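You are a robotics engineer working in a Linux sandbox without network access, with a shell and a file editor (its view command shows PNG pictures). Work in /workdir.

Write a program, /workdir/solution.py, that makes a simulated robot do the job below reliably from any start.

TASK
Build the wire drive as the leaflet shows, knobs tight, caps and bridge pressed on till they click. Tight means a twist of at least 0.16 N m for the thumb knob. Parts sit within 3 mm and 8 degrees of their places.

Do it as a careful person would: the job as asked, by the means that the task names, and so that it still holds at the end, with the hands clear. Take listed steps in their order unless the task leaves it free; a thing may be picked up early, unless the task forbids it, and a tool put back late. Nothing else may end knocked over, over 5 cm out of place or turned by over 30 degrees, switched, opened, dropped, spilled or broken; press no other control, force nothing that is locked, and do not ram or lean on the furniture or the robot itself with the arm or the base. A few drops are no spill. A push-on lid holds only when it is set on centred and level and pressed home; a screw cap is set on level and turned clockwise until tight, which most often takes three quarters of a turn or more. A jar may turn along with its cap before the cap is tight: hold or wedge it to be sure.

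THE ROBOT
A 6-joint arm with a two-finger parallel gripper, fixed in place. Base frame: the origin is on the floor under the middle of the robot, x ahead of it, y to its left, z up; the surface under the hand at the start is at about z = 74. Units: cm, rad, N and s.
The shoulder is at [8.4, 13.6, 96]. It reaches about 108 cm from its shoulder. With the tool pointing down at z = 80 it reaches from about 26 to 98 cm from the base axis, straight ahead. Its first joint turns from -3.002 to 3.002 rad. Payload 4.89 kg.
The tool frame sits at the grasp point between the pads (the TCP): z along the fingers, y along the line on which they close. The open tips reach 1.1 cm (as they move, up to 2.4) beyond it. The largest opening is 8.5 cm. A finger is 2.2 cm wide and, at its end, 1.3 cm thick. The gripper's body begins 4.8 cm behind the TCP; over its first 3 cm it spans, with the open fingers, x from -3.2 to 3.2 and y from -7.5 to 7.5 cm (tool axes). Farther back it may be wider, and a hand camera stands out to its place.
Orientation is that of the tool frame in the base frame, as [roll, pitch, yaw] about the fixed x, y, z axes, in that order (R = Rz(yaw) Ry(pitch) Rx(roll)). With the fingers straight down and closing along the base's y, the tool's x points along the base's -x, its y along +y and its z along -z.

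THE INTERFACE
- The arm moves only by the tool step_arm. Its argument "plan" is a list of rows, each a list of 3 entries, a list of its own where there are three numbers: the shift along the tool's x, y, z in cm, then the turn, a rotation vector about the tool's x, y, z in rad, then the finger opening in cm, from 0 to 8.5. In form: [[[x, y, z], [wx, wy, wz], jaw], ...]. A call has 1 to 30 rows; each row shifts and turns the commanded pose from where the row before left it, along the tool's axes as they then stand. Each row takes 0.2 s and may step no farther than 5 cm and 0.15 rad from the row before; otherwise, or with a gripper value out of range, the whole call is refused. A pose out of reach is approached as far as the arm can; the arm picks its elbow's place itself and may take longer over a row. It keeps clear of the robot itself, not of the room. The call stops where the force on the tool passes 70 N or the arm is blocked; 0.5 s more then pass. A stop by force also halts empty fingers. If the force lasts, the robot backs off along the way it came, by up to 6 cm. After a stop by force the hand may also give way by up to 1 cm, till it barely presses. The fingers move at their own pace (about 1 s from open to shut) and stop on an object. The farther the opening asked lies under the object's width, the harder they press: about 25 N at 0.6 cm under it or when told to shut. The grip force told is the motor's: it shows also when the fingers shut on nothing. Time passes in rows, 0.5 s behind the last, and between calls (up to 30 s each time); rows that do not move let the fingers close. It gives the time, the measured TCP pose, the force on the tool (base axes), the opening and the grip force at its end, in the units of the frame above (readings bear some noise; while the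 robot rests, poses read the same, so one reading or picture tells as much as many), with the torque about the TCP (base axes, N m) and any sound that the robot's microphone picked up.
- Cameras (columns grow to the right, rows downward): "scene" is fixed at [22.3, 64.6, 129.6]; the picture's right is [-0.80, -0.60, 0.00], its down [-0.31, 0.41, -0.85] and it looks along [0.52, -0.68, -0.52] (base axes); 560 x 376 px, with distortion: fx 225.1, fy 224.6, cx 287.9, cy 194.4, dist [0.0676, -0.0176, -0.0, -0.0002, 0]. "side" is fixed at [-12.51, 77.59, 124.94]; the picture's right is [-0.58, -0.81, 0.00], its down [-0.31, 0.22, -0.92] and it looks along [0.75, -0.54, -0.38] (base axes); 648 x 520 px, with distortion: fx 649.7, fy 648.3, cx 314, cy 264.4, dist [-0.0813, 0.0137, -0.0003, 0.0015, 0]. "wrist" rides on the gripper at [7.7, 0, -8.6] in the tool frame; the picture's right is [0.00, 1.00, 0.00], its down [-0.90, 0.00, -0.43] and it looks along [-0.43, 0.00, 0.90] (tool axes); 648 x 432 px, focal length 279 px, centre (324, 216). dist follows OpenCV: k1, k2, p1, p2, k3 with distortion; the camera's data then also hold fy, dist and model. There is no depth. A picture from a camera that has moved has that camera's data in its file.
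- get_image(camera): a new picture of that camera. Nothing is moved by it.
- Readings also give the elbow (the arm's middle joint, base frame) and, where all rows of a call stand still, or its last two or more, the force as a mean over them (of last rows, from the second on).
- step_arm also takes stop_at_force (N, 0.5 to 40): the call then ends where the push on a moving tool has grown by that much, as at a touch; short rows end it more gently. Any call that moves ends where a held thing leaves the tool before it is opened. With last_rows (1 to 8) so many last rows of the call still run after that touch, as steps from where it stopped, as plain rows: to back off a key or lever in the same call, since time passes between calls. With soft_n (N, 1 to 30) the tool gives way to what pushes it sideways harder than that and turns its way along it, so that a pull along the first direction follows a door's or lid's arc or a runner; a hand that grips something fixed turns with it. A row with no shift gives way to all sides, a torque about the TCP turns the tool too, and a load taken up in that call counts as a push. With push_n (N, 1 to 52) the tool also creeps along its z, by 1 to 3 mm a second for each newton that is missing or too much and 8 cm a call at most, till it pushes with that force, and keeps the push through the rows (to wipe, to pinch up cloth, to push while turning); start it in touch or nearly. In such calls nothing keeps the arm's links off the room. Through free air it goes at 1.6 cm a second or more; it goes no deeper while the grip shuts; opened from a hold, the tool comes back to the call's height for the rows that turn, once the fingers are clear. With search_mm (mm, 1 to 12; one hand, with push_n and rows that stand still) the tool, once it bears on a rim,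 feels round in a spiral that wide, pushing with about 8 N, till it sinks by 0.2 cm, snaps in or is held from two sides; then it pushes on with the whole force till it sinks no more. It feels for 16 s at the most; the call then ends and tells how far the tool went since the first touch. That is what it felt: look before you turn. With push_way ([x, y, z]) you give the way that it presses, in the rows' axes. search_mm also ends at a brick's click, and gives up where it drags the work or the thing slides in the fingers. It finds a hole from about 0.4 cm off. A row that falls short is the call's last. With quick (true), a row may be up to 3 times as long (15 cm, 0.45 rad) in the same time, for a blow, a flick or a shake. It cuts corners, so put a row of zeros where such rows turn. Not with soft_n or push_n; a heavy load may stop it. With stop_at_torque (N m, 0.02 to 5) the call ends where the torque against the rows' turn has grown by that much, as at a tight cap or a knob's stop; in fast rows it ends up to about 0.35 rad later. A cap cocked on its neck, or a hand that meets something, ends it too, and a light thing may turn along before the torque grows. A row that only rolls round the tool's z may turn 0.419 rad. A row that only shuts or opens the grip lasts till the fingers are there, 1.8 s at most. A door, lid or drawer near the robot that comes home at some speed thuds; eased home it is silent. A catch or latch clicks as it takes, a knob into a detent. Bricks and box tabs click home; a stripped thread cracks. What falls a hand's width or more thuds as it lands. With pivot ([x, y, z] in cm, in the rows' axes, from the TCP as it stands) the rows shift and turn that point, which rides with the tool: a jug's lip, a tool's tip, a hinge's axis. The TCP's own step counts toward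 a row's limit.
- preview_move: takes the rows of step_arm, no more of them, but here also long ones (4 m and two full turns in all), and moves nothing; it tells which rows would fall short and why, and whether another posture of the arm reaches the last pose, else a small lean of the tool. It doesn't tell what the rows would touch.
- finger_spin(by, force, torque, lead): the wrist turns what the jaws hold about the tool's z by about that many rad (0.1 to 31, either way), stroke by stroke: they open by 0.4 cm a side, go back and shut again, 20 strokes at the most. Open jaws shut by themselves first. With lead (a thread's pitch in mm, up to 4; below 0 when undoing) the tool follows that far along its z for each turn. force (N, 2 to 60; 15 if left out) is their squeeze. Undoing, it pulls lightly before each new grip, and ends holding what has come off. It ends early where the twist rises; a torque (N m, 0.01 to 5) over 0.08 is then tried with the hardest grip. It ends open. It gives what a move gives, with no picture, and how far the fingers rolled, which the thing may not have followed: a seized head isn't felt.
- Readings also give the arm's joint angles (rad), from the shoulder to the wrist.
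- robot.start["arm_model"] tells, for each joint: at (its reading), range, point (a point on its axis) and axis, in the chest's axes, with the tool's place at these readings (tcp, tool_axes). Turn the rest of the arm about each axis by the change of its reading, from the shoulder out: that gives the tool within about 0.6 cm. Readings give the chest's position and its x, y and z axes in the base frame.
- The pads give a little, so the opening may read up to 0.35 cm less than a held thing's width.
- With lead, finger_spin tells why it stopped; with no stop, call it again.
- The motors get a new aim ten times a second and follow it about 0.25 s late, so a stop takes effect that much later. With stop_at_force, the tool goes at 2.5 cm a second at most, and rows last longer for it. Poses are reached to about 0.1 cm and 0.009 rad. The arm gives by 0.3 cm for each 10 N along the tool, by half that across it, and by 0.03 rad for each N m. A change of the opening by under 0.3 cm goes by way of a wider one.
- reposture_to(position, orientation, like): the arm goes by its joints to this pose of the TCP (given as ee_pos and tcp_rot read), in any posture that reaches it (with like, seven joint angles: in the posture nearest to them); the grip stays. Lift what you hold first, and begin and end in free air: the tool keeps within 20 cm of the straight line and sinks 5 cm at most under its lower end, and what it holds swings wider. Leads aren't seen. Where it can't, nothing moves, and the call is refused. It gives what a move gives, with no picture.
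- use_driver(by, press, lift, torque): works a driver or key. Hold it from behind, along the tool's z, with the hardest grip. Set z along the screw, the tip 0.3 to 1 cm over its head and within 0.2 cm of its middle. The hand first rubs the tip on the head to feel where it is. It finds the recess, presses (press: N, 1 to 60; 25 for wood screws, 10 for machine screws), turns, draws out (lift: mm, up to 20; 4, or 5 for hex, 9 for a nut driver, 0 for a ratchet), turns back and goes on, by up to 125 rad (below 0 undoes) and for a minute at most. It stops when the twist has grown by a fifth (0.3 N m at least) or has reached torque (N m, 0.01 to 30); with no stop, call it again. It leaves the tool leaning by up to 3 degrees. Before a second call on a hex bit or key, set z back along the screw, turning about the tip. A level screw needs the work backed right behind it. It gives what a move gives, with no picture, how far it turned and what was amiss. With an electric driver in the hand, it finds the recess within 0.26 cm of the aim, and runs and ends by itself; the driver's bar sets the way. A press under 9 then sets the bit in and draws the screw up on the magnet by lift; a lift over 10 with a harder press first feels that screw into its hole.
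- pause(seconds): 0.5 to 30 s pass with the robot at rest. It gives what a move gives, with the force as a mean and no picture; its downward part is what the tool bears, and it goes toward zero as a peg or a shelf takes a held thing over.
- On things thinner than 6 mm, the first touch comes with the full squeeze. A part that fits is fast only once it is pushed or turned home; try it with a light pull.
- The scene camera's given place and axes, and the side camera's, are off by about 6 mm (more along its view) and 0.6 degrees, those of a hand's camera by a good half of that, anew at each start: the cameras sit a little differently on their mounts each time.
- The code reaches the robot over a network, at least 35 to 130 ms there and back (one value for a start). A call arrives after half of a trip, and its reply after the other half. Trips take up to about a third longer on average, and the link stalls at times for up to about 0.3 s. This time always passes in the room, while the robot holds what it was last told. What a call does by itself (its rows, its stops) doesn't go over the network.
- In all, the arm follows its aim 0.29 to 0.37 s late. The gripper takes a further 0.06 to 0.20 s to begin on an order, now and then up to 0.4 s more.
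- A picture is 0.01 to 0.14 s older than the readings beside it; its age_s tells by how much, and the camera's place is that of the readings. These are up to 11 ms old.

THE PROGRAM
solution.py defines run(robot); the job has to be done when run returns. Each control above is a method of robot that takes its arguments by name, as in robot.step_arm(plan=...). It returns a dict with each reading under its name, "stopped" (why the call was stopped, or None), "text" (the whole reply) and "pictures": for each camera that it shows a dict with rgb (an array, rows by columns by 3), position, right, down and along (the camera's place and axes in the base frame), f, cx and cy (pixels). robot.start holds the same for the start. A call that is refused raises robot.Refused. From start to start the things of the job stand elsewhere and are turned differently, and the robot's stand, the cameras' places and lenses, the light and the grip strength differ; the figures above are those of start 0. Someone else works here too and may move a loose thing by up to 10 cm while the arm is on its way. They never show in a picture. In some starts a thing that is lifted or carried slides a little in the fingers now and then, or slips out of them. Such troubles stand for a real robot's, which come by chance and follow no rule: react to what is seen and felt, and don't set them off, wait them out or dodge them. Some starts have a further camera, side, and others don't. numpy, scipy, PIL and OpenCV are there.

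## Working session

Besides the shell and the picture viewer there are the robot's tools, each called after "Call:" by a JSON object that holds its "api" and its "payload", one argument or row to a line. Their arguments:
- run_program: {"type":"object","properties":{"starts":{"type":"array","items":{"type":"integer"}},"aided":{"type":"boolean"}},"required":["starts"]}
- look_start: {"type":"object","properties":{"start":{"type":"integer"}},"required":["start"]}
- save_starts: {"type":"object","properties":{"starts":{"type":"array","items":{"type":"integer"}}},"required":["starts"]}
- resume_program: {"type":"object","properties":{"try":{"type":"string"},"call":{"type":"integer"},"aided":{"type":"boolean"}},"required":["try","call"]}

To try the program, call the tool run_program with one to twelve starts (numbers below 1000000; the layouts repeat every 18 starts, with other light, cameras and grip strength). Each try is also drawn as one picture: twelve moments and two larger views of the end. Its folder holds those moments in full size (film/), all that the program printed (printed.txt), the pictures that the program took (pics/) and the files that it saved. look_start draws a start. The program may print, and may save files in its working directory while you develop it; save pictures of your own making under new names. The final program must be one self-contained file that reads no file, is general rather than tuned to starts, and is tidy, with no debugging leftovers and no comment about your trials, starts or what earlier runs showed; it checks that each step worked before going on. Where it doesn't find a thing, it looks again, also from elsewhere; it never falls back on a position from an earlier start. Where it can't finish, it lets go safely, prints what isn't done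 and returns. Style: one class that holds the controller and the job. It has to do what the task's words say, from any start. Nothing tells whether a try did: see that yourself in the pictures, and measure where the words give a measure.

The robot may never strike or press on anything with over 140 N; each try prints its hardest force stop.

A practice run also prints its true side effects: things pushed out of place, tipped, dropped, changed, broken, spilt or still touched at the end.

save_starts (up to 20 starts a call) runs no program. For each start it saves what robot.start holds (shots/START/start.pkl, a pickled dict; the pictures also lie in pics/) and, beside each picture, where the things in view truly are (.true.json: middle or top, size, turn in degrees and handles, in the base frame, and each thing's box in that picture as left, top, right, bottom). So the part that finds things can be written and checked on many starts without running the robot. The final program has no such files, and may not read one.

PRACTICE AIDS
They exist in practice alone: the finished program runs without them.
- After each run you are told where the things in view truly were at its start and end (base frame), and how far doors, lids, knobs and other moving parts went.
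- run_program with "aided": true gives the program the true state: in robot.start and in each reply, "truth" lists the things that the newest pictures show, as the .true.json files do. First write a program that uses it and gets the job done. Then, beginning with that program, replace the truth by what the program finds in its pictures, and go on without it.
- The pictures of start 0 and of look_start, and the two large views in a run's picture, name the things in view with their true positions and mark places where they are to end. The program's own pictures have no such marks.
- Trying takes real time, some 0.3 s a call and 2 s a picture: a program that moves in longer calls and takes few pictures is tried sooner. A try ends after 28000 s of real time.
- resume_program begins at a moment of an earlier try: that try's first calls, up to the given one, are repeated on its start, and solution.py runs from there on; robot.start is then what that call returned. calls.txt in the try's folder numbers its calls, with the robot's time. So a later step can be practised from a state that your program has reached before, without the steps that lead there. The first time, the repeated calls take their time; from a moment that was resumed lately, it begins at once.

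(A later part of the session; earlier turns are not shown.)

```bash
cd /workdir/dev; cat p5_pick.py p6_mount.py
```

```text
    # ------------------------------------------------------------ picking up

    def room_for(self, hand, width, points):
        """The widest opening with which the hand can come to a pose, and a mark for how much room it has."""
        if not (self.reachable(hand) and self.reachable(backed(hand, STAND_OFF), 0.5)):
            return None
        for margin in (1.4, 1.0, 0.7):
            gap = self.clearance(hand, width + margin, points)
            if gap > 0.3:
                gap = min(gap, self.clearance(backed(hand, STAND_OFF / 2), width + margin, points))
                return Record(opening=width + margin, mark=margin + min(gap, 1.0)) if gap > 0.3 else None
        return None

    def plan_mounting_grip(self, part, seat):
        """The best way to take an upright part so that it can go straight to its seat, or None."""
        if part.frame[2, 2] < 0.99:
            return None
        points, plans = self.obstacles(part), []
        for grip in seat.grips:
            if not self.reachable(seat.frame @ grip):
                continue
            for turn in np.arange(part.kind.symmetry) * 2 * PI / part.kind.symmetry:
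                frame = part.frame @ pose(turn=turn)
                plan = self.room_for(frame @ grip, seat.width, points)
                if plan:
                    rolls = [self.posture(hand).roll for hand in (self.aim, frame @ grip, seat.frame @ grip)]
                    plan.mark -= 0.1 * abs(rolls[1] - rolls[0]) + 0.05 * abs(rolls[2] - rolls[1])
                    plan.mark -= max(0, np.abs(rolls[1:]).max() - 2.3)
                    plan.turn, plan.grip, plan.width = pose(turn=turn), grip, seat.width
                    plan.flat, plan.rest = part.kind in FLAT_SIDED, None
                    plans.append(plan)
        return max(plans, key=lambda plan: plan.mark, default=None)

    def other_grips(self, part):
        """All poses of the hand, upright or leaning, in which it can close on a part as it lies."""
        own = apply(part.frame, part.kind.points)
        for pinch in part.kind.pinches:
            across, square = part.frame[:3, :3] @ pinch.axis, pose(apply(part.frame, pinch.point))
            if abs(across[2]) > 0.6:
                continue
            sideways = unit(np.cross(across, (0, 0, -1)))
            square[:3, :3] = np.c_[sideways, across, np.cross(sideways, across)]
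            wide = own[np.abs((own - square[:3, 3]) @ across) > pinch.width / 2 + 0.08]
            reach, fingers = finger_reach(pinch.width), finger_boxes(pinch.width + 0.3)
            for lean, offset in product(np.linspace(-0.96, 0.96, 13), (0, 0.5, -0.5, 0.85, -0.85)):
                for depth in (0.8, 0.6, 0.45, 0.3, 0.15):
                    hand = square @ pose(turn=(0, lean, 0)) @ pose((offset, 0, depth - reach))
                    if lowest(hand, pinch.width + 0.7) > self.bench + 0.25 \
                            and gap_to(fingers, apply(inverse(hand), wide)) > 0.12:
                        lever = abs(np.cross(middle_of(part) - square[:3, 3], across)[2])
                        mark = depth - 0.6 * abs(offset) - abs(lean) - abs(across[2]) - 0.05 * lever
                        yield Record(hand=hand, pinch=pinch, mark=mark)
                        break

    @staticmethod
    def best_rest(part, grip):
        """The most upright way in which a grip can put a part down, and a mark for it.

        At a pinch, the part may be let go a little above the bench and a little short of the turn that it needs.
        """
        kind, found = part.kind, []
        for rest in kind.rests:
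            up = part.frame[:3, :3] @ rest[2, :3]
            axis, angle = unit(np.cross(up, (0, 0, 1))), np.arccos(min(1, up[2]))
            gain = 5 * (rest[2, 2] - part.frame[2, 2])
            for short in np.arange(0, angle / 3 + 0.01, 0.1) if angle < 2.2 else ():
                frame = lying(kind, pose(turn=axis * (angle - short)) @ part.frame)
                hand = frame @ inverse(part.frame) @ grip.hand
                fall = max(0, 0.15 - lowest(hand, grip.pinch.width + 1))
                if hand[2, 2] < -0.5 and fall < 1.2:
                    found.append((gain + 3 * (gain > 1) - 4 * short - 4 * fall - hand[2, 2], frame))
        return max(found, key=lambda choice: choice[0], default=(-np.inf, None))

    def plan_shifting_grip(self, part):
        """The best way to take a part that is too far, too hemmed in or toppled, to set it down better."""
        grips = [grip for grip in self.other_grips(part) if self.reachable(grip.hand)]
        for grip in grips:
            gain, grip.rest = self.best_rest(part, grip)
            grip.mark += gain - 0.05 * abs(self.posture(grip.hand).roll)
            grip.mark -= 0.15 * np.linalg.norm(rotvec(inverse(self.aim) @ grip.hand))
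        points, plans = self.obstacles(part), []
        for grip in sorted(grips, key=lambda grip: -grip.mark):
            if grip.rest is None or any(plan.mark > grip.mark + 2.3 for plan in plans) or len(plans) == 40:
                break
            plan = self.room_for(grip.hand, grip.pinch.width, points)
            if plan and lowest(grip.hand, plan.opening) > self.bench + 0.15:
                plan.turn, plan.grip, plan.rest = np.eye(4), inverse(part.frame) @ grip.hand, grip.rest
                plan.width, plan.flat, plan.mark = grip.pinch.width, grip.pinch.flat, plan.mark + grip.mark
                plans.append(plan)
        return max(plans, key=lambda plan: plan.mark, default=None)

    def choose(self, seat):
        """A loose part for a seat and a plan for taking it. One that lies on the housing comes first."""
        parts = sorted((part for part in self.loose if part.kind is seat.kind), key=lambda part: -part.mark)
        parts = [part for part in parts if middle_of(part)[2] > self.housing[2, 3]] \
            or parts[:sum(other.kind is seat.kind for other in self.open_seats())]
        parts.sort(key=lambda part: np.linalg.norm(middle_of(part) - self.aim[:3, 3]))
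        for planner in (lambda part: self.plan_mounting_grip(part, seat), self.plan_shifting_grip):
            for part in parts:
                plan = planner(part)
                if plan:
                    return part, plan
        self.lost_at = middle_of(parts[0])
        self.forget(parts[0])
        raise Trouble(f"the {seat.kind.name} lies where the fingers cannot take it")

    def fetch(self, seat):
        """Looks closely at a part for a seat and takes it, first shifting or righting it if need be."""
        kind, seen_from = seat.kind, np.eye(4)
        for _ in range(16):
            if self.missing(kind):
                self.search(kind)
            part, plan = self.choose(seat)
            stand = backed(part.frame @ plan.turn @ plan.grip, STAND_OFF)
            off, seen_from = inverse(stand) @ seen_from, np.eye(4)
            if kind in self.upset and not part.examined:
                self.lost_at = middle_of(part)
                self.examine(part)
            elif np.linalg.norm(off[:3, 3]) > 1.2 or np.linalg.norm(rotvec(off)) > 0.3 or part.distance > CLOSE + 5:
                self.travel(stand, jaw=plan.opening)
                self.look_over(part)
                seen_from = self.hand
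            else:
                self.grasp(part, plan)
                if plan.rest is None:
                    return
                self.set_down(seat, plan.rest)
        raise Trouble(f"no good hold was found on the {kind.name}")

    def look_over(self, part):
        """Measures a part from close by and notes what has changed round it."""
        view, self.lost_at = self.picture(), middle_of(part)
        if part.examined or part.distance < CLOSE:
            self.remeasure(part, [view])
        self.study([view])

    def grasp(self, part, plan):
        hand = part.frame @ plan.turn @ plan.grip
        self.move(backed(hand, STAND_OFF - 1), jaw=plan.opening)
        self.move(hand, stride=0.5, stop_at_force=6)
        self.forget(part)
        if (inverse(hand) @ self.hand)[2, 3] < -0.35:
            self.lose(part.kind, middle_of(part), "was not where the fingers came down")
        self.servo(hand, 0.12, 2)
        self.move(jaw=plan.width - 1.0, rest=1)
        if abs(self.opening - plan.width) > 0.3 or self.reply["grip_force"] < 10:
            self.move(jaw=plan.opening, rest=1)
            self.lose(part.kind, middle_of(part), "was not between the fingers")
        off = inverse(self.hand) @ hand
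        within = pose((off[0, 3], 0, off[2, 3]), rotvec(off) * (0, 1, 0) if plan.flat else rotvec(off))
        self.held = Record(kind=part.kind, frame=within @ inverse(plan.grip), width=self.opening, flat=plan.flat,
                           origin=part)
        view = self.picture()
        self.held.shape = traced(view, part.kind, view.hand @ self.held.frame)
        self.move(raised(self.aim, 1.5), stride=1)

    def release(self, margin=0.6):
        """Opens a little and draws back along the fingers."""
        width, self.held = self.opening, None
        self.move(jaw=width + margin, rest=1)
        self.move(backed(self.aim, 3), stride=1)

    def free_place(self, seat, rest):
        """The held part at a clear place from which it can be taken well, or else where it came from."""
        kind, points, here = self.held.kind, self.obstacles(), self.hand[:3, 3]
        spots = block(np.arange(36, 100, 2.0), np.arange(-50, 80, 2.0), (self.bench,))
        spots = spots[(spots[:, :2] @ self.ground[:, :2].T + self.ground[:, 2]).max(1) < -2]
        reach = np.linalg.norm((spots - self.arm.base)[:, :2], axis=1)
        spots = spots[(reach > 48) & (reach < 88 - kind.radius)]
        room = KDTree(points[:, :2]).query(spots[:, :2])[0]
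        cost = np.linalg.norm(spots - here, axis=1) - 12 * np.minimum(room, max(kind.radius + 2, 7))
        now = yaw_of(self.hand @ self.held.frame @ inverse(rest))
        for spot, turn in product(spots[np.argsort(cost)][:150], (0, 0.8, -0.8, 1.6, -1.6, 2.4, -2.4, PI)):
            part = Record(kind=kind, frame=pose(spot, now + turn) @ rest, mark=2, distance=np.inf, examined=False)
            hand = part.frame @ inverse(self.held.frame)
            if self.reachable(hand, 3) and self.reachable(backed(hand, STAND_OFF), 3) \
                    and self.reachable(self.over(hand)) and self.clearance(hand, self.opening + 1, points) > 1:
                plan = self.plan_mounting_grip(part, seat)
                if rest[2, 2] < 0.99 or plan and plan.mark > 1.5:
                    return part
        return self.held.origin

    def set_down(self, seat, rest):
        """Puts the held part on the bench, to be taken anew."""
        part = self.free_place(seat, rest)
        hand = part.frame @ inverse(self.held.frame)
        least = max(-0.8, self.bench + 0.15 - lowest(hand, self.opening + 1))
        self.travel(raised(hand, max(least, 0) + 1.5))
        self.move(raised(hand, least), stride=0.2, stop_at_force=3)
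        self.loose.append(part)
        self.release(1.0)

    # ------------------------------------------------------------ mounting

    def check_hold(self):
        """Measures how far the part has slid down in the fingers; False if it no longer sits as it was taken."""
        held, view = self.held, self.picture()
        about, supposed = backed(view.hand, 0.6 - finger_reach(self.opening)), view.hand @ held.frame
        yaw = 0 if held.flat or held.kind.symmetry == ROUND else 0.02
        tilt = 0.06 if held.kind.radius > 3 else 0
        slid = sweep([view], held.shape, raised(supposed, -0.4), (0, 0, 0.6, 0, tilt, 0), about=about, count=17)
        fits = [refine([view], held.shape, supposed, (0.005, 0.01, 0.01, 0, 0, yaw), about=about),
                refine([view], held.shape, slid, (0.005, 0.01, 0.3, 0, tilt / 6, yaw), about=about)]
        marks = [agreement([view], held.shape, fit) for fit in fits]
        held.frame = inverse(view.hand) @ fits[int(marks[1] > marks[0] + 0.17)]
        return max(marks) > 0.45

    def height(self, seat):
        """How high the held part stands over its seat."""
        return (inverse(seat.frame) @ self.hand @ self.held.frame)[2, 3]

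    def is_down(self, seat):
        return self.clicked and seat.kind in SNAPPING or self.height(seat) < seat.depth + 0.17

    def descend(self, seat, force):
        stop = seat.depth if seat.kind is PRESSURE_ROLL else seat.depth - 0.4
        self.move(raised(self.aim, stop - self.height(seat)), stride=0.13, stop_at_force=force)

    def give_way(self):
        """Shifts the hand so that the held part no longer binds sideways."""
        force = np.array(self.send(self.still(2))["ft_force"])
        self.move(shifted(self.aim, np.clip(force, -8, 8) * (0.02, 0.02, 0)))

    def twist(self, seat, angle):
        """Turns the held part slowly about its own z while pressing it down lightly."""
        count = round(abs(angle) * seat.kind.radius / 0.035)
        axis = self.held.frame[:3, 2]
        self.read(self.robot.step_arm(plan=[[[0, 0, 0], (axis * angle / count).tolist(), self.jaw]] * count,
                                      push_n=4, pivot=self.held.frame[:3, 3].tolist()))
        self.aim = self.hand.copy()

    def lower(self, seat):
        """Lowers the held part onto its seat, feeling for the way where it meets a rim; True once it is down."""
        self.servo(raised(seat.frame @ inverse(self.held.frame), seat.entry + 0.25), 0.05)
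        self.descend(seat, 8)
        if not self.is_down(seat) and self.height(seat) > seat.entry - 0.25:
            self.send(self.still(3), push_n=8, search_mm=3)
        keyed = seat.kind.symmetry < ROUND and seat.kind not in SNAPPING
        for way in (0, 0.25, -0.5, 0) if keyed else (0,):
            if not self.is_down(seat) and self.height(seat) < seat.entry + 0.2:
                self.give_way()
                if way:
                    self.twist(seat, way / seat.kind.radius * (1 if seat.place[0, 3] > 0 else -1))
                else:
                    self.descend(seat, 10)
        return self.is_down(seat) or seat.kind in SNAPPING and self.height(seat) < seat.entry - 0.25

    def insert(self, seat):
        self.clicked = False
        self.travel(raised(seat.frame @ inverse(self.held.frame), seat.entry + 1.5))
        for _ in range(2):
            if not self.check_hold():
                break
            if self.lower(seat):
                return
            self.move(raised(self.aim, seat.entry + 1 - self.height(seat)), stride=0.6, rest=1)
        raise Trouble(f"the {seat.kind.name} did not go onto its seat")

    def press_home(self, seat):
        for force in (10, 14, 18):
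            if self.clicked:
                return
            self.send(self.still(5), push_n=force)
        if not self.clicked:
            raise Trouble(f"the {seat.kind.name} did not click")

    def screw_tight(self, seat):
        """Turns the knob till it is tight, and tells by how many radians the fingers rolled."""
        place, self.held, rolled = apply(seat.frame, (0, 0, inverse(self.held.frame)[2, 3] + 0.4)), None, 0
        for _ in range(5):
            self.read(self.robot.finger_spin(by=20, force=15, torque=KNOB_TWIST, lead=1))
            self.aim, self.jaw = self.hand.copy(), seat.width + 1.2
            rolled += self.reply["fingers rolled"]
            if "twist" in (self.reply["stopped"] or ""):
                return rolled
            if self.opening < seat.width - 0.6:
                self.lose(KNOB, place, "left its stud")
            self.servo(hand_pose(place, yaw_and_lean(self.hand)[0]), 0.08)
        raise Trouble("the thumb knob did not come tight")

    def seating(self, seat, views):
        """Where a part is seen near its seat, how surely, and how surely it is seen in its very place."""
        kind, others = seat.kind, [(other.kind, other.frame) for other in self.mounted]
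        lean = 0.12 if kind.radius > 4.5 else 0
        frame = sweep(views, kind, raised(seat.frame, 0.4), (0, 0, 0.7, 0, lean, lean), others, seat.frame, 13)
        frame = refine(views, kind, frame, (0.03, 0.03, 0.3, 0.02, max(lean, 0.02), lean), others, seat.frame)
        home = refine(views, kind, seat.frame, (0.03, 0.03, 0.03, 0.003, 0.003, 0.005), others, seat.frame)
        return Record(kind=kind, frame=frame, mark=agreement(views, kind, frame, others), distance=0, examined=True,
                      off=np.linalg.norm(apply(frame, kind.middle) - apply(seat.frame, kind.middle)),
                      home=agreement(views, kind, home, others))

    def inspect(self, seat):
        """Looks at a part on its seat from two sides, and leaves it to be taken again if it is amiss."""
        views = [self.picture()] + self.look_at(apply(seat.frame, seat.kind.middle), 19, (-1.1, 1.1))
        seen = self.seating(seat, views)
        if seen.off > 0.28 and seen.mark > max(0.5, seen.home + 0.1):
            self.loose.append(seen)
            raise Trouble(f"the {seat.kind.name} is not down on its seat")
        if seen.home < 0.4:
            self.lose(seat.kind, seat.frame[:3, 3], "is not on its seat")

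    def mount_part(self, seat):
        """One step of the leaflet. A click or a long run of the thread proves it; else the camera has to."""
        self.fetch(seat)
        self.insert(seat)
        if seat.kind is KNOB:
            proven = self.screw_tight(seat) > 28
            self.move(backed(self.aim, 3), stride=1)
        else:
            if seat.kind in SNAPPING:
                self.press_home(seat)
            proven = seat.kind in SNAPPING
            self.release()
        self.move(backed(self.aim, 2.5), rest=1)
        if not proven:
            self.inspect(seat)
        self.mounted.append(seat)

    def recover(self, seat):
        """Comes clear of the work and puts down what the hand still holds."""
        if self.held:
            self.move(raised(self.aim, 4), stride=1)
            level = self.hand @ self.held.frame
            self.set_down(seat, self.held.kind.rests[0] if level[2, 2] > 0.95 else lying(self.held.kind, level))
        else:
            self.move(backed(self.aim, 4), stride=1)

    def attempt(self, step, *arguments):
        """Runs a step and tells whether it worked."""
        try:
            step(*arguments)
        except (Trouble, self.robot.Refused) as trouble:
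            print(trouble)
            return False
        return True

    def build(self):
        if any(self.attempt(self.survey) for _ in range(2)):
            for seat in self.seats:
                for _ in range(6):
                    if self.attempt(self.mount_part, seat):
                        break
                    self.attempt(self.recover, seat)
                else:
                    break
        self.attempt(self.move, raised(self.over(self.aim), 6))
        left = [seat.kind.name for seat in self.open_seats()]
        print("Not mounted: " + ", ".join(left) if left else "The wire drive is built.")
```

```bash
cd /workdir/dev; cat tail_log.py tail_tumble.py; cat ld.py; cat dbg.py; cat u2.py
```

```text
# ======== development logging ========
import pickle, time, functools, traceback
np.set_printoptions(suppress=True, linewidth=250, precision=2)
LOG=open('log.txt','w'); DEPTH=[0]; B=[None]
def log(*a): print(' '*DEPTH[0]+' '.join(str(x) for x in a),file=LOG,flush=True)
def short(x):
    if isinstance(x,Record):
        if hasattr(x,'entry'): return f'<{x.kind.name} {x.place[0,3]:.1f}>'
        if hasattr(x,'kind'): return f'<{x.kind.name} {apply(x.frame,x.kind.middle).round(1)} up{x.frame[2,2]:.1f} m{getattr(x,"mark",0):.2f}>'
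        if hasattr(x,'name'): return x.name
        if hasattr(x,'picture'): return f'pic{x.picture.get("n")}'
        return '{'+' '.join(f'{k}={v:.2f}' for k,v in vars(x).items() if isinstance(v,float))+'}'
    if isinstance(x,(list,tuple)): return '['+' '.join(short(y) for y in x[:20])+']'
    if isinstance(x,np.ndarray): return str(x[:3,3].round(1) if x.ndim==2 else x.round(1))
    return f'{x:.2f}' if isinstance(x,float) else str(x)
class Link:
    def __init__(s,robot): s.r=robot; s.start=robot.start; s.n=0; s.truth=[]; s.Refused=robot.Refused
    def __getattr__(s,name):
        def call(**k):
            r=getattr(s.r,name)(**k); s.n+=1; b=B[0]
            if name=='get_image':
                s.truth=r.get('truth',[]); p=r['pictures'][k['camera']]; p['n']=s.n
                PICS[s.n]=dict(opening=b.opening,hand=b.hand,held=b.held and (b.held.kind.name,b.held.frame.copy()),truth=s.truth)
            elif r.get('stopped') or 'heard' in r or 'out of reach' in r['text'] or set(k)-{'plan','stop_at_force'}:
                h=''
                if b.held and getattr(b,'cur',None):
                    hand=pose(r["ee_pos"],Rotation.from_euler("xyz",r["tcp_rot"]).as_rotvec()); h=(inverse(b.cur.frame)@hand@b.held.frame)[:3,3]
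                st=(r.get('stopped') or '')
                st='touch' if 'changed by as much' in st else st[:110]
                log('.',s.n,name,{a:v for a,v in k.items() if a!='plan'},h,'F',r['ft_force'],'w',r['width'],st,[l[:150] for l in r['text'].split('\n') if l.split(':')[0] not in ('time','ee_pos','tcp_rot','ft_force','wrist_torque','width','grip_force','joint angles','elbow','chest position','chest axes','stops so far','stopped','mean force') and not l.startswith(('joints allow','stopped in'))] or '')
            return r
        return call
PICS={}
def truth_of(b,kind,near):
    T=[t for t in b.robot.truth if t['name']==kind.name]
    return min(T,key=lambda t:np.linalg.norm(np.array(t['centre'])-near)) if T else None
def truth_off(b,kind,frame,ref):
    c=apply(frame,(kind.corners.min(0)+kind.corners.max(0))/2); t=truth_of(b,kind,c)
    if not t: return ''
    a=np.degrees(wrap(np.radians(t['yaw']+90*(kind is TENSIONER))-yaw_of(frame),2*PI/kind.symmetry))
    return f"TRUE{ref[:3,:3].T@(np.array(t['centre'])-c)} yaw{a if kind.symmetry<ROUND else 0:.0f} tilt{t['tilt']}"
_agreement=agreement; MARKS=[]
def agreement(*a,**k):
    MARKS.append(_agreement(*a,**k)); return MARKS[-1]
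def wrapm(name):
    f=getattr(WireDriveBuilder,name)
    def g(b,*a,**k):
        if name=='mount_part': b.cur=a[0]; log('#',b.robot.n,short(a),'t',b.reply['time'],'cpu',round(time.process_time()))
        if name in('search','recover','examine'): log(name,b.robot.n,short(a))
        if name=='set_down': log(name,'up',a[1][2,:3])
        before=list(b.loose); h0=b.held and b.held.frame.copy(); DEPTH[0]+=1
        try: r=f(b,*a,**k)
        except Trouble as e:
            if not hasattr(e,'told'): e.told=1; log('!!',b.robot.n,name,e,b.hand[:3,3],'t',b.reply['time'],b.reply['stopped'])
            raise
        finally: DEPTH[0]-=1
        if name=='study':
            new=[p for p in b.loose if p not in before]; gone=[p for p in before if p not in b.loose]
            same=[(p,q) for p in new for q in gone if p.kind is q.kind and np.linalg.norm(middle_of(p)-middle_of(q))<0.4]
            new=[p for p in new if all(p is not x for x,_ in same)]; gone=[p for p in gone if all(p is not x for _,x in same)]
            if new or gone: log('study',short(a[0][:1]),'+',short(new) if len(new)<8 else f'{len(new)} minmark {min(p.mark for p in new):.2f}','-',short(gone))
        if name=='survey': log('housing',b.housing[:3,3],b.mount[:3,3]); pickle.dump(dict(housing=b.housing,leaflet=b.leaflet,mount=b.mount,tone=b.tone),open('cal.pkl','wb'))
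        if name=='grasp': log('grasp t',b.reply['time'],short(a[0]),short(a[1]),'lean',np.linalg.norm(yaw_and_lean(b.hand)[1]).round(2),'' if a[1].rest is None else ('pinch',inverse(a[1].grip)[:3,:3].T[:,1].round(1),apply(a[1].grip,(0,0,finger_reach(a[1].width))).round(1)),'w',b.opening,b.reply['grip_force'],truth_off(b,a[0].kind,a[0].frame,b.hand))
        if name=='check_hold': log('hold',b.robot.n,r,np.array(MARKS[-2:]),(b.held.frame-h0)[:3,3],rotvec(b.held.frame@inverse(h0)),truth_off(b,b.held.kind,b.hand@b.held.frame,b.hand))
        if name=='examine': log('examined',[(short(p),p.frame[2,:3],truth_off(b,p.kind,p.frame,np.eye(4))) for p in b.loose if p not in before and p.examined])
        if name in('lower','twist','give_way'): log(name,r,(inverse(b.cur.frame)@b.hand@b.held.frame)[:3,3],b.reply['ft_force'])
        if 0 and name in('lower','twist'): log(name,r,(inverse(a[0].frame)@b.hand@b.held.frame)[:3,3])
        if name=='seating': log('seating',short(a),short(r),truth_off(b,a[0].kind,a[0].frame,b.housing))
        return r
    setattr(WireDriveBuilder,name,g)
for n in 'mount_part search set_down recover study survey grasp check_hold lower twist seating fetch insert press_home screw_tight examine inspect give_way'.split():
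    if hasattr(WireDriveBuilder,n): wrapm(n)
def run(robot):
    b=WireDriveBuilder(Link(robot)); B[0]=b
    try: MAIN(b)
    except Exception: log(traceback.format_exc()); raise
    finally:
        log('END',len(b.mounted),'t',b.reply['time'],'cpu',round(time.process_time())); pickle.dump(PICS,open('pics.pkl','wb'))
def MAIN(b): b.build()
def MAIN(b):
    b.survey(); rng=np.random.default_rng(int(abs(b.robot.start['pictures']['wrist']['rgb'].sum()))%100000)
    order=[b.seats[i] for i in ORDER]
    for seat in order:
        b.cur=seat; log('#',b.robot.n,short(seat),'t',b.reply['time'],'cpu',round(time.process_time()))
        try:
            b.fetch(seat)
            p=b.free_place(seat,seat.kind.rests[0]); hand=p.frame@inverse(b.held.frame)
            for k in range(50):
                a=rng.choice([0,PI])+rng.normal()*0.4 if seat.kind.symmetry<=2 else rng.uniform(0,2*PI)
                ax=p.frame[:3,:3]@np.array([np.cos(a),np.sin(a),0]); c=apply(p.frame,seat.kind.middle)
                h=pose(c,ax*rng.uniform(1.0,1.35))@pose(-c)@hand
                h=raised(h,b.bench+rng.uniform(4,10)-lowest(h,b.opening+2))
                if b.reachable(h,3) and b.reachable(b.over(h),3) and b.clearance(h,5,b.obstacles())>3: break
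            b.travel(h); b.release(2.0)
            try: b.lose(seat.kind,c,'test drop')
            except Trouble: pass
            b.picture(); log('DROPPED',[(t['centre'],t['tilt']) for t in b.robot.truth if t['name']==seat.kind.name])
            b.attempt(b.search,seat.kind)
            twins=sorted((p for p in b.loose if p.kind is seat.kind),key=lambda p:np.linalg.norm(middle_of(p)-c))
            allseats=b.seats; b.seats=[x for x in b.seats if x is seat or x.kind is not seat.kind]
            for p in twins[1:]: p.mark=0
            for k in range(3):
                if b.attempt(b.fetch,seat): break
                b.attempt(b.recover,seat)
            b.seats=allseats
            if b.held:
                b.picture(); log('RESULT',truth_off(b,b.held.kind,b.hand@b.held.frame,b.hand))
                b.set_down(seat,seat.kind.rests[0]); b.upset=[]
            else: log('RESULT FAILED')
        except Trouble as e:
            log('RESULT trouble',e); b.attempt(b.recover,seat)
ORDER=[14,14,14,12,3,8,8,2,1]
from dbg import *
import core as G, os
def run(r):
    d=glob.glob(f'/workdir/runs/{r}*')[0]
    R=G.Record(d=d,cal=pickle.load(open(d+'/cal.pkl','rb')),pics=pickle.load(open(d+'/pics.pkl','rb')))
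    R.files=dict(zip(sorted(R.pics),sorted(f for f in glob.glob(d+'/pics/*_wrist.png') if '/000_' not in f)))
    def view(n):
        v=G.make_view(loadpic(R.files[n]),R.cal['mount'],R.pics[n]['opening']); v.info=R.pics[n]; v.n=n; return v
    R.view=view; return R
import sys,pickle,cv2,numpy as np
sys.path.insert(0,'/workdir/dev')
np.set_printoptions(suppress=True, linewidth=200, precision=3)
def gam(im,g=0.6): return (255*(np.clip(im,0,255)/255.)**g).astype(np.uint8)
def overlay(G,view,items,size=(480,360),pad=14,others=(),full=False):
    E=[G.edges_in(view,s,f,others,2) for s,f in items]; E=[e for e in E if e]
    P=np.vstack([G.project(view,G.apply(f,s.corners)) for s,f in items])
    lo=np.clip(P.min(0)-pad,0,[600,400]);hi=np.clip(P.max(0)+pad,40,[648,432])
    if full: lo=np.zeros(2);hi=np.array([648,432.])
    k=min(size[0]/(hi-lo)[0],size[1]/(hi-lo)[1]); c=(lo+hi)/2
    M=np.array([[-k,0,size[0]/2+k*c[0]],[0,-k,size[1]/2+k*c[1]]])
    im=cv2.warpAffine(gam(view.image)[:,:,::-1].copy(),M,size,flags=cv2.INTER_CUBIC)
    for e in E:
        for p,r in zip(e.pixels@M[:,:2].T+M[:,2],e.rim):
            cv2.circle(im,(int(p[0]*16),int(p[1]*16)),14,(0,255,0) if r else (255,255,0),-1,cv2.LINE_AA,4)
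    return im
def label(im,t):
    cv2.putText(im,t,(3,14),0,0.45,(0,0,0),3); cv2.putText(im,t,(3,14),0,0.45,(255,255,255),1); return im
def sheet(ims,n,name='/workdir/a.png'):
    ims=list(ims)
    while len(ims)%n: ims.append(np.zeros_like(ims[0]))
    cv2.imwrite(name,np.vstack([np.hstack(ims[i:i+n]) for i in range(0,len(ims),n)]))
def solidfit(G,groups,shape):
    """per solid: shifts of the six bounding faces"""
    for k,c in enumerate(list(shape.solids)+list(shape.holes)):
        lo,hi=c.min(0),c.max(0); A=[];b=[];w=[]
        for views,frame in groups:
            for e in G.gather(views,shape,frame,(),6):
                o,s=G.nearest_edges(e,2.0); m=shape.owner[e.ids]==k
                t=(shape.points[e.ids][m]-lo)/np.maximum(hi-lo,1e-6); sl=e.slope[m]@frame[:3,:3]
                A.append(np.c_[sl*(1-t),sl*t]);b.append(o[m]);w.append(s[m]**2)
        A=np.vstack(A);b=np.concatenate(b);w=np.concatenate(w);x=np.zeros(6)
        for wd in (2,1.2,0.8,0.6,0.5,0.5):
            ww=w/(1+((b-A@x)/wd)**2)**2; x=np.linalg.solve(A.T*ww@A+np.eye(6)*30,A.T*ww@b)
        print(k,len(b),'lo',lo.round(2),'hi',hi.round(2),'-> lo',(lo+x[:3]).round(2),'hi',(hi+x[3:]).round(2))
import json,glob
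def loadpic(f):
    j=json.load(open(f[:-4]+'.json')); j['rgb']=cv2.imread(f)[:,:,::-1].copy(); return j
def paint(c):
    return (255*np.clip(c['red'][...,None]*[0,0,1]+c['blue'][...,None]*[1,.3,0]+c['green'][...,None]*[0,1,0]+c['yellow'][...,None]*[0,1,1]+c['grey'][...,None]*[.6,.6,.6]+c['pale'][...,None]*[.4,.4,.4],0,1)).astype(np.uint8)
from ld import *
def strip(r,p,ns=None,span=11,cnt=10,S=150):
    R=run(r); ims=[]; p=np.array(p)
    for n in ns or R.pics:
        v=R.view(n); px=G.project(v,p)
        if not G.showing([v],p) or G.distance_to(v,p)>48: continue
        c=G.colours(v,R.cal['tone'])
        k=S/(span*279/G.distance_to(v,p)); M=np.array([[-k,0,S/2+k*px[0]],[0,-k,S/2+k*px[1]]])
        w=lambda im:cv2.warpAffine(np.ascontiguousarray(im),M,(S,S),flags=cv2.INTER_LINEAR)
        ims.append(np.vstack([label(w(gam(v.image,0.8)[:,:,::-1]),str(n)),w(paint(c))]))
        if len(ims)==cnt: break
    while len(ims)<cnt: ims.append(np.zeros_like(ims[0]))
    return np.hstack(ims)
if __name__=='__main__':
  cv2.imwrite('/workdir/a.png',np.vstack([strip('013_start24',(69.3,-27.5,75.3)),strip('013_start28',(62.3,-38.3,75.3)),strip('013_start26',(67.6,-28.1,74.6),[n for n in run('013_start26').pics if n>62]),strip('013_start27',(74.5,20.4,74.8),span=18)]))
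```

Call:
{"api": "run_program", "payload": {
  "starts": [32,33],
  "aided": true
}}

```text
start 32: the program ran to its end; ended at 1978 s after 744 calls; force stops 0; side effects: none; picture: runs/015_start32/film.png
truly, at the start (base frame, cm): inlet guide middle [59.5, 42.2, 75.3], turned 99.0 degrees; middle guide middle [76.1, -16.8, 75.3], turned 29.0 degrees; outlet guide middle [54.5, -34.5, 75.3], turned 23.0 degrees; drive roll middle [48.7, 51.2, 74.6], turned -139.0 degrees; left red arm middle [73.0, 25.0, 75.7], turned -171.0 degrees; pressure roll middle [53.1, 20.3, 74.6], turned -45.0 degrees; tensioner middle [66.4, 57.6, 74.9], turned -10.0 degrees; drive roll middle [46.2, -15.7, 74.6], turned -167.0 degrees; right red arm middle [55.3, -21.3, 75.7], turned 114.0 degrees; pressure roll middle [73.2, -30.7, 74.6], turned -110.0 degrees; tensioner middle [52.6, 5.1, 74.9], turned -12.0 degrees; thumb knob middle [42.9, 28.9, 75.0], turned -36.0 degrees; yellow cap middle [67.6, 33.3, 74.6], turned -37.0 degrees; thumb knob middle [62.8, -13.9, 75.0], turned 1.0 degrees; yellow cap middle [74.8, 6.2, 74.6], turned 141.0 degrees; green bridge middle [87.7, 45.7, 74.8], turned 64.0 degrees
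truly, at the end (base frame, cm): inlet guide middle [60.6, 39.5, 75.3], turned -20.0 degrees; middle guide middle [79.9, -21.8, 74.6], turned -1.0 degrees; outlet guide middle [52.7, -32.2, 75.3], turned -9.0 degrees; drive roll middle [82.6, 30.5, 76.0], turned 122.0 degrees; left red arm middle [73.0, 25.0, 75.7], turned -171.0 degrees; pressure roll middle [53.1, 20.3, 74.6], turned -45.0 degrees; tensioner middle [66.4, 57.6, 74.9], turned -10.0 degrees; drive roll middle [54.0, -7.9, 74.6], turned -167.0 degrees; right red arm middle [63.6, -28.1, 75.7], turned 12.0 degrees; pressure roll middle [73.2, -30.7, 74.6], turned -110.0 degrees; tensioner middle [71.6, -9.4, 74.9], turned -18.0 degrees; thumb knob middle [42.9, 28.9, 75.0], turned -36.0 degrees; yellow cap middle [68.1, 38.1, 74.6], turned -37.0 degrees; thumb knob middle [62.8, -13.9, 75.0], turned 1.0 degrees; yellow cap middle [80.1, 4.5, 74.9], turned -48.0 degrees; green bridge middle [87.7, 45.7, 74.8], turned 64.0 degrees
the yellow cap slipped out of the fingers
the drive roll was not found
no good hold was found on the middle guide
no good hold was found on the middle guide
no good hold was found on the middle guide

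start 33: the program ran to its end; ended at 1703 s after 660 calls; force stops 0; side effects: drive roll1 on the floor; picture: runs/015_start33/film.png
truly, at the start (base frame, cm): inlet guide middle [84.7, 30.2, 75.3], turned -70.0 degrees; middle guide middle [78.4, 3.8, 75.3], turned -42.0 degrees; outlet guide middle [78.7, -13.9, 75.3], turned 11.0 degrees; drive roll middle [70.5, 58.1, 74.6], turned -79.0 degrees; left red arm middle [88.3, 41.7, 75.7], turned 107.0 degrees; pressure roll middle [79.7, 40.7, 74.6], turned -175.0 degrees; tensioner middle [59.7, 40.0, 74.9], turned 154.0 degrees; drive roll middle [86.4, -2.0, 74.6], turned -108.0 degrees; right red arm middle [51.9, 9.6, 75.7], turned -129.0 degrees; pressure roll middle [63.4, 15.9, 74.6], turned 110.0 degrees; tensioner middle [67.1, -19.0, 74.9], turned -89.0 degrees; thumb knob middle [62.8, 65.7, 75.0], turned 142.0 degrees; yellow cap middle [67.4, 73.0, 74.6], turned -16.0 degrees; thumb knob middle [51.4, -4.9, 75.0], turned 22.0 degrees; yellow cap middle [78.9, 10.4, 74.6], turned 99.0 degrees; green bridge middle [81.0, 65.0, 74.8], turned 100.0 degrees
truly, at the end (base frame, cm): inlet guide middle [84.7, 30.2, 75.3], turned -70.0 degrees; middle guide middle [78.0, -4.1, 75.3], turned 147.0 degrees; outlet guide middle [67.9, 1.1, 74.6], turned -87.0 degrees; drive roll middle [74.0, 51.9, 74.6], turned -78.0 degrees; left red arm middle [88.3, 41.7, 75.7], turned 107.0 degrees; pressure roll middle [79.7, 40.7, 74.6], turned -175.0 degrees; tensioner middle [61.2, 51.0, 74.9], turned 128.0 degrees; drive roll middle [-367.6, 104.7, 0.6], turned 109.0 degrees; right red arm middle [54.4, 14.1, 75.7], turned 166.0 degrees; pressure roll middle [63.4, 15.9, 74.6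], turned 110.0 degrees; tensioner middle [67.1, -19.0, 74.9], turned -89.0 degrees; thumb knob middle [62.8, 65.7, 75.0], turned 142.0 degrees; yellow cap middle [67.4, 73.0, 74.6], turned -16.0 degrees; thumb knob middle [51.4, -4.9, 75.0], turned 22.0 degrees; yellow cap middle [86.1, 12.0, 74.6], turned -92.0 degrees; green bridge middle [81.0, 65.0, 74.8], turned 100.0 degrees
the drive roll was not found
no good hold was found on the outlet guide
the outlet guide was not where the fingers came down
no good hold was found on the outlet guide
```

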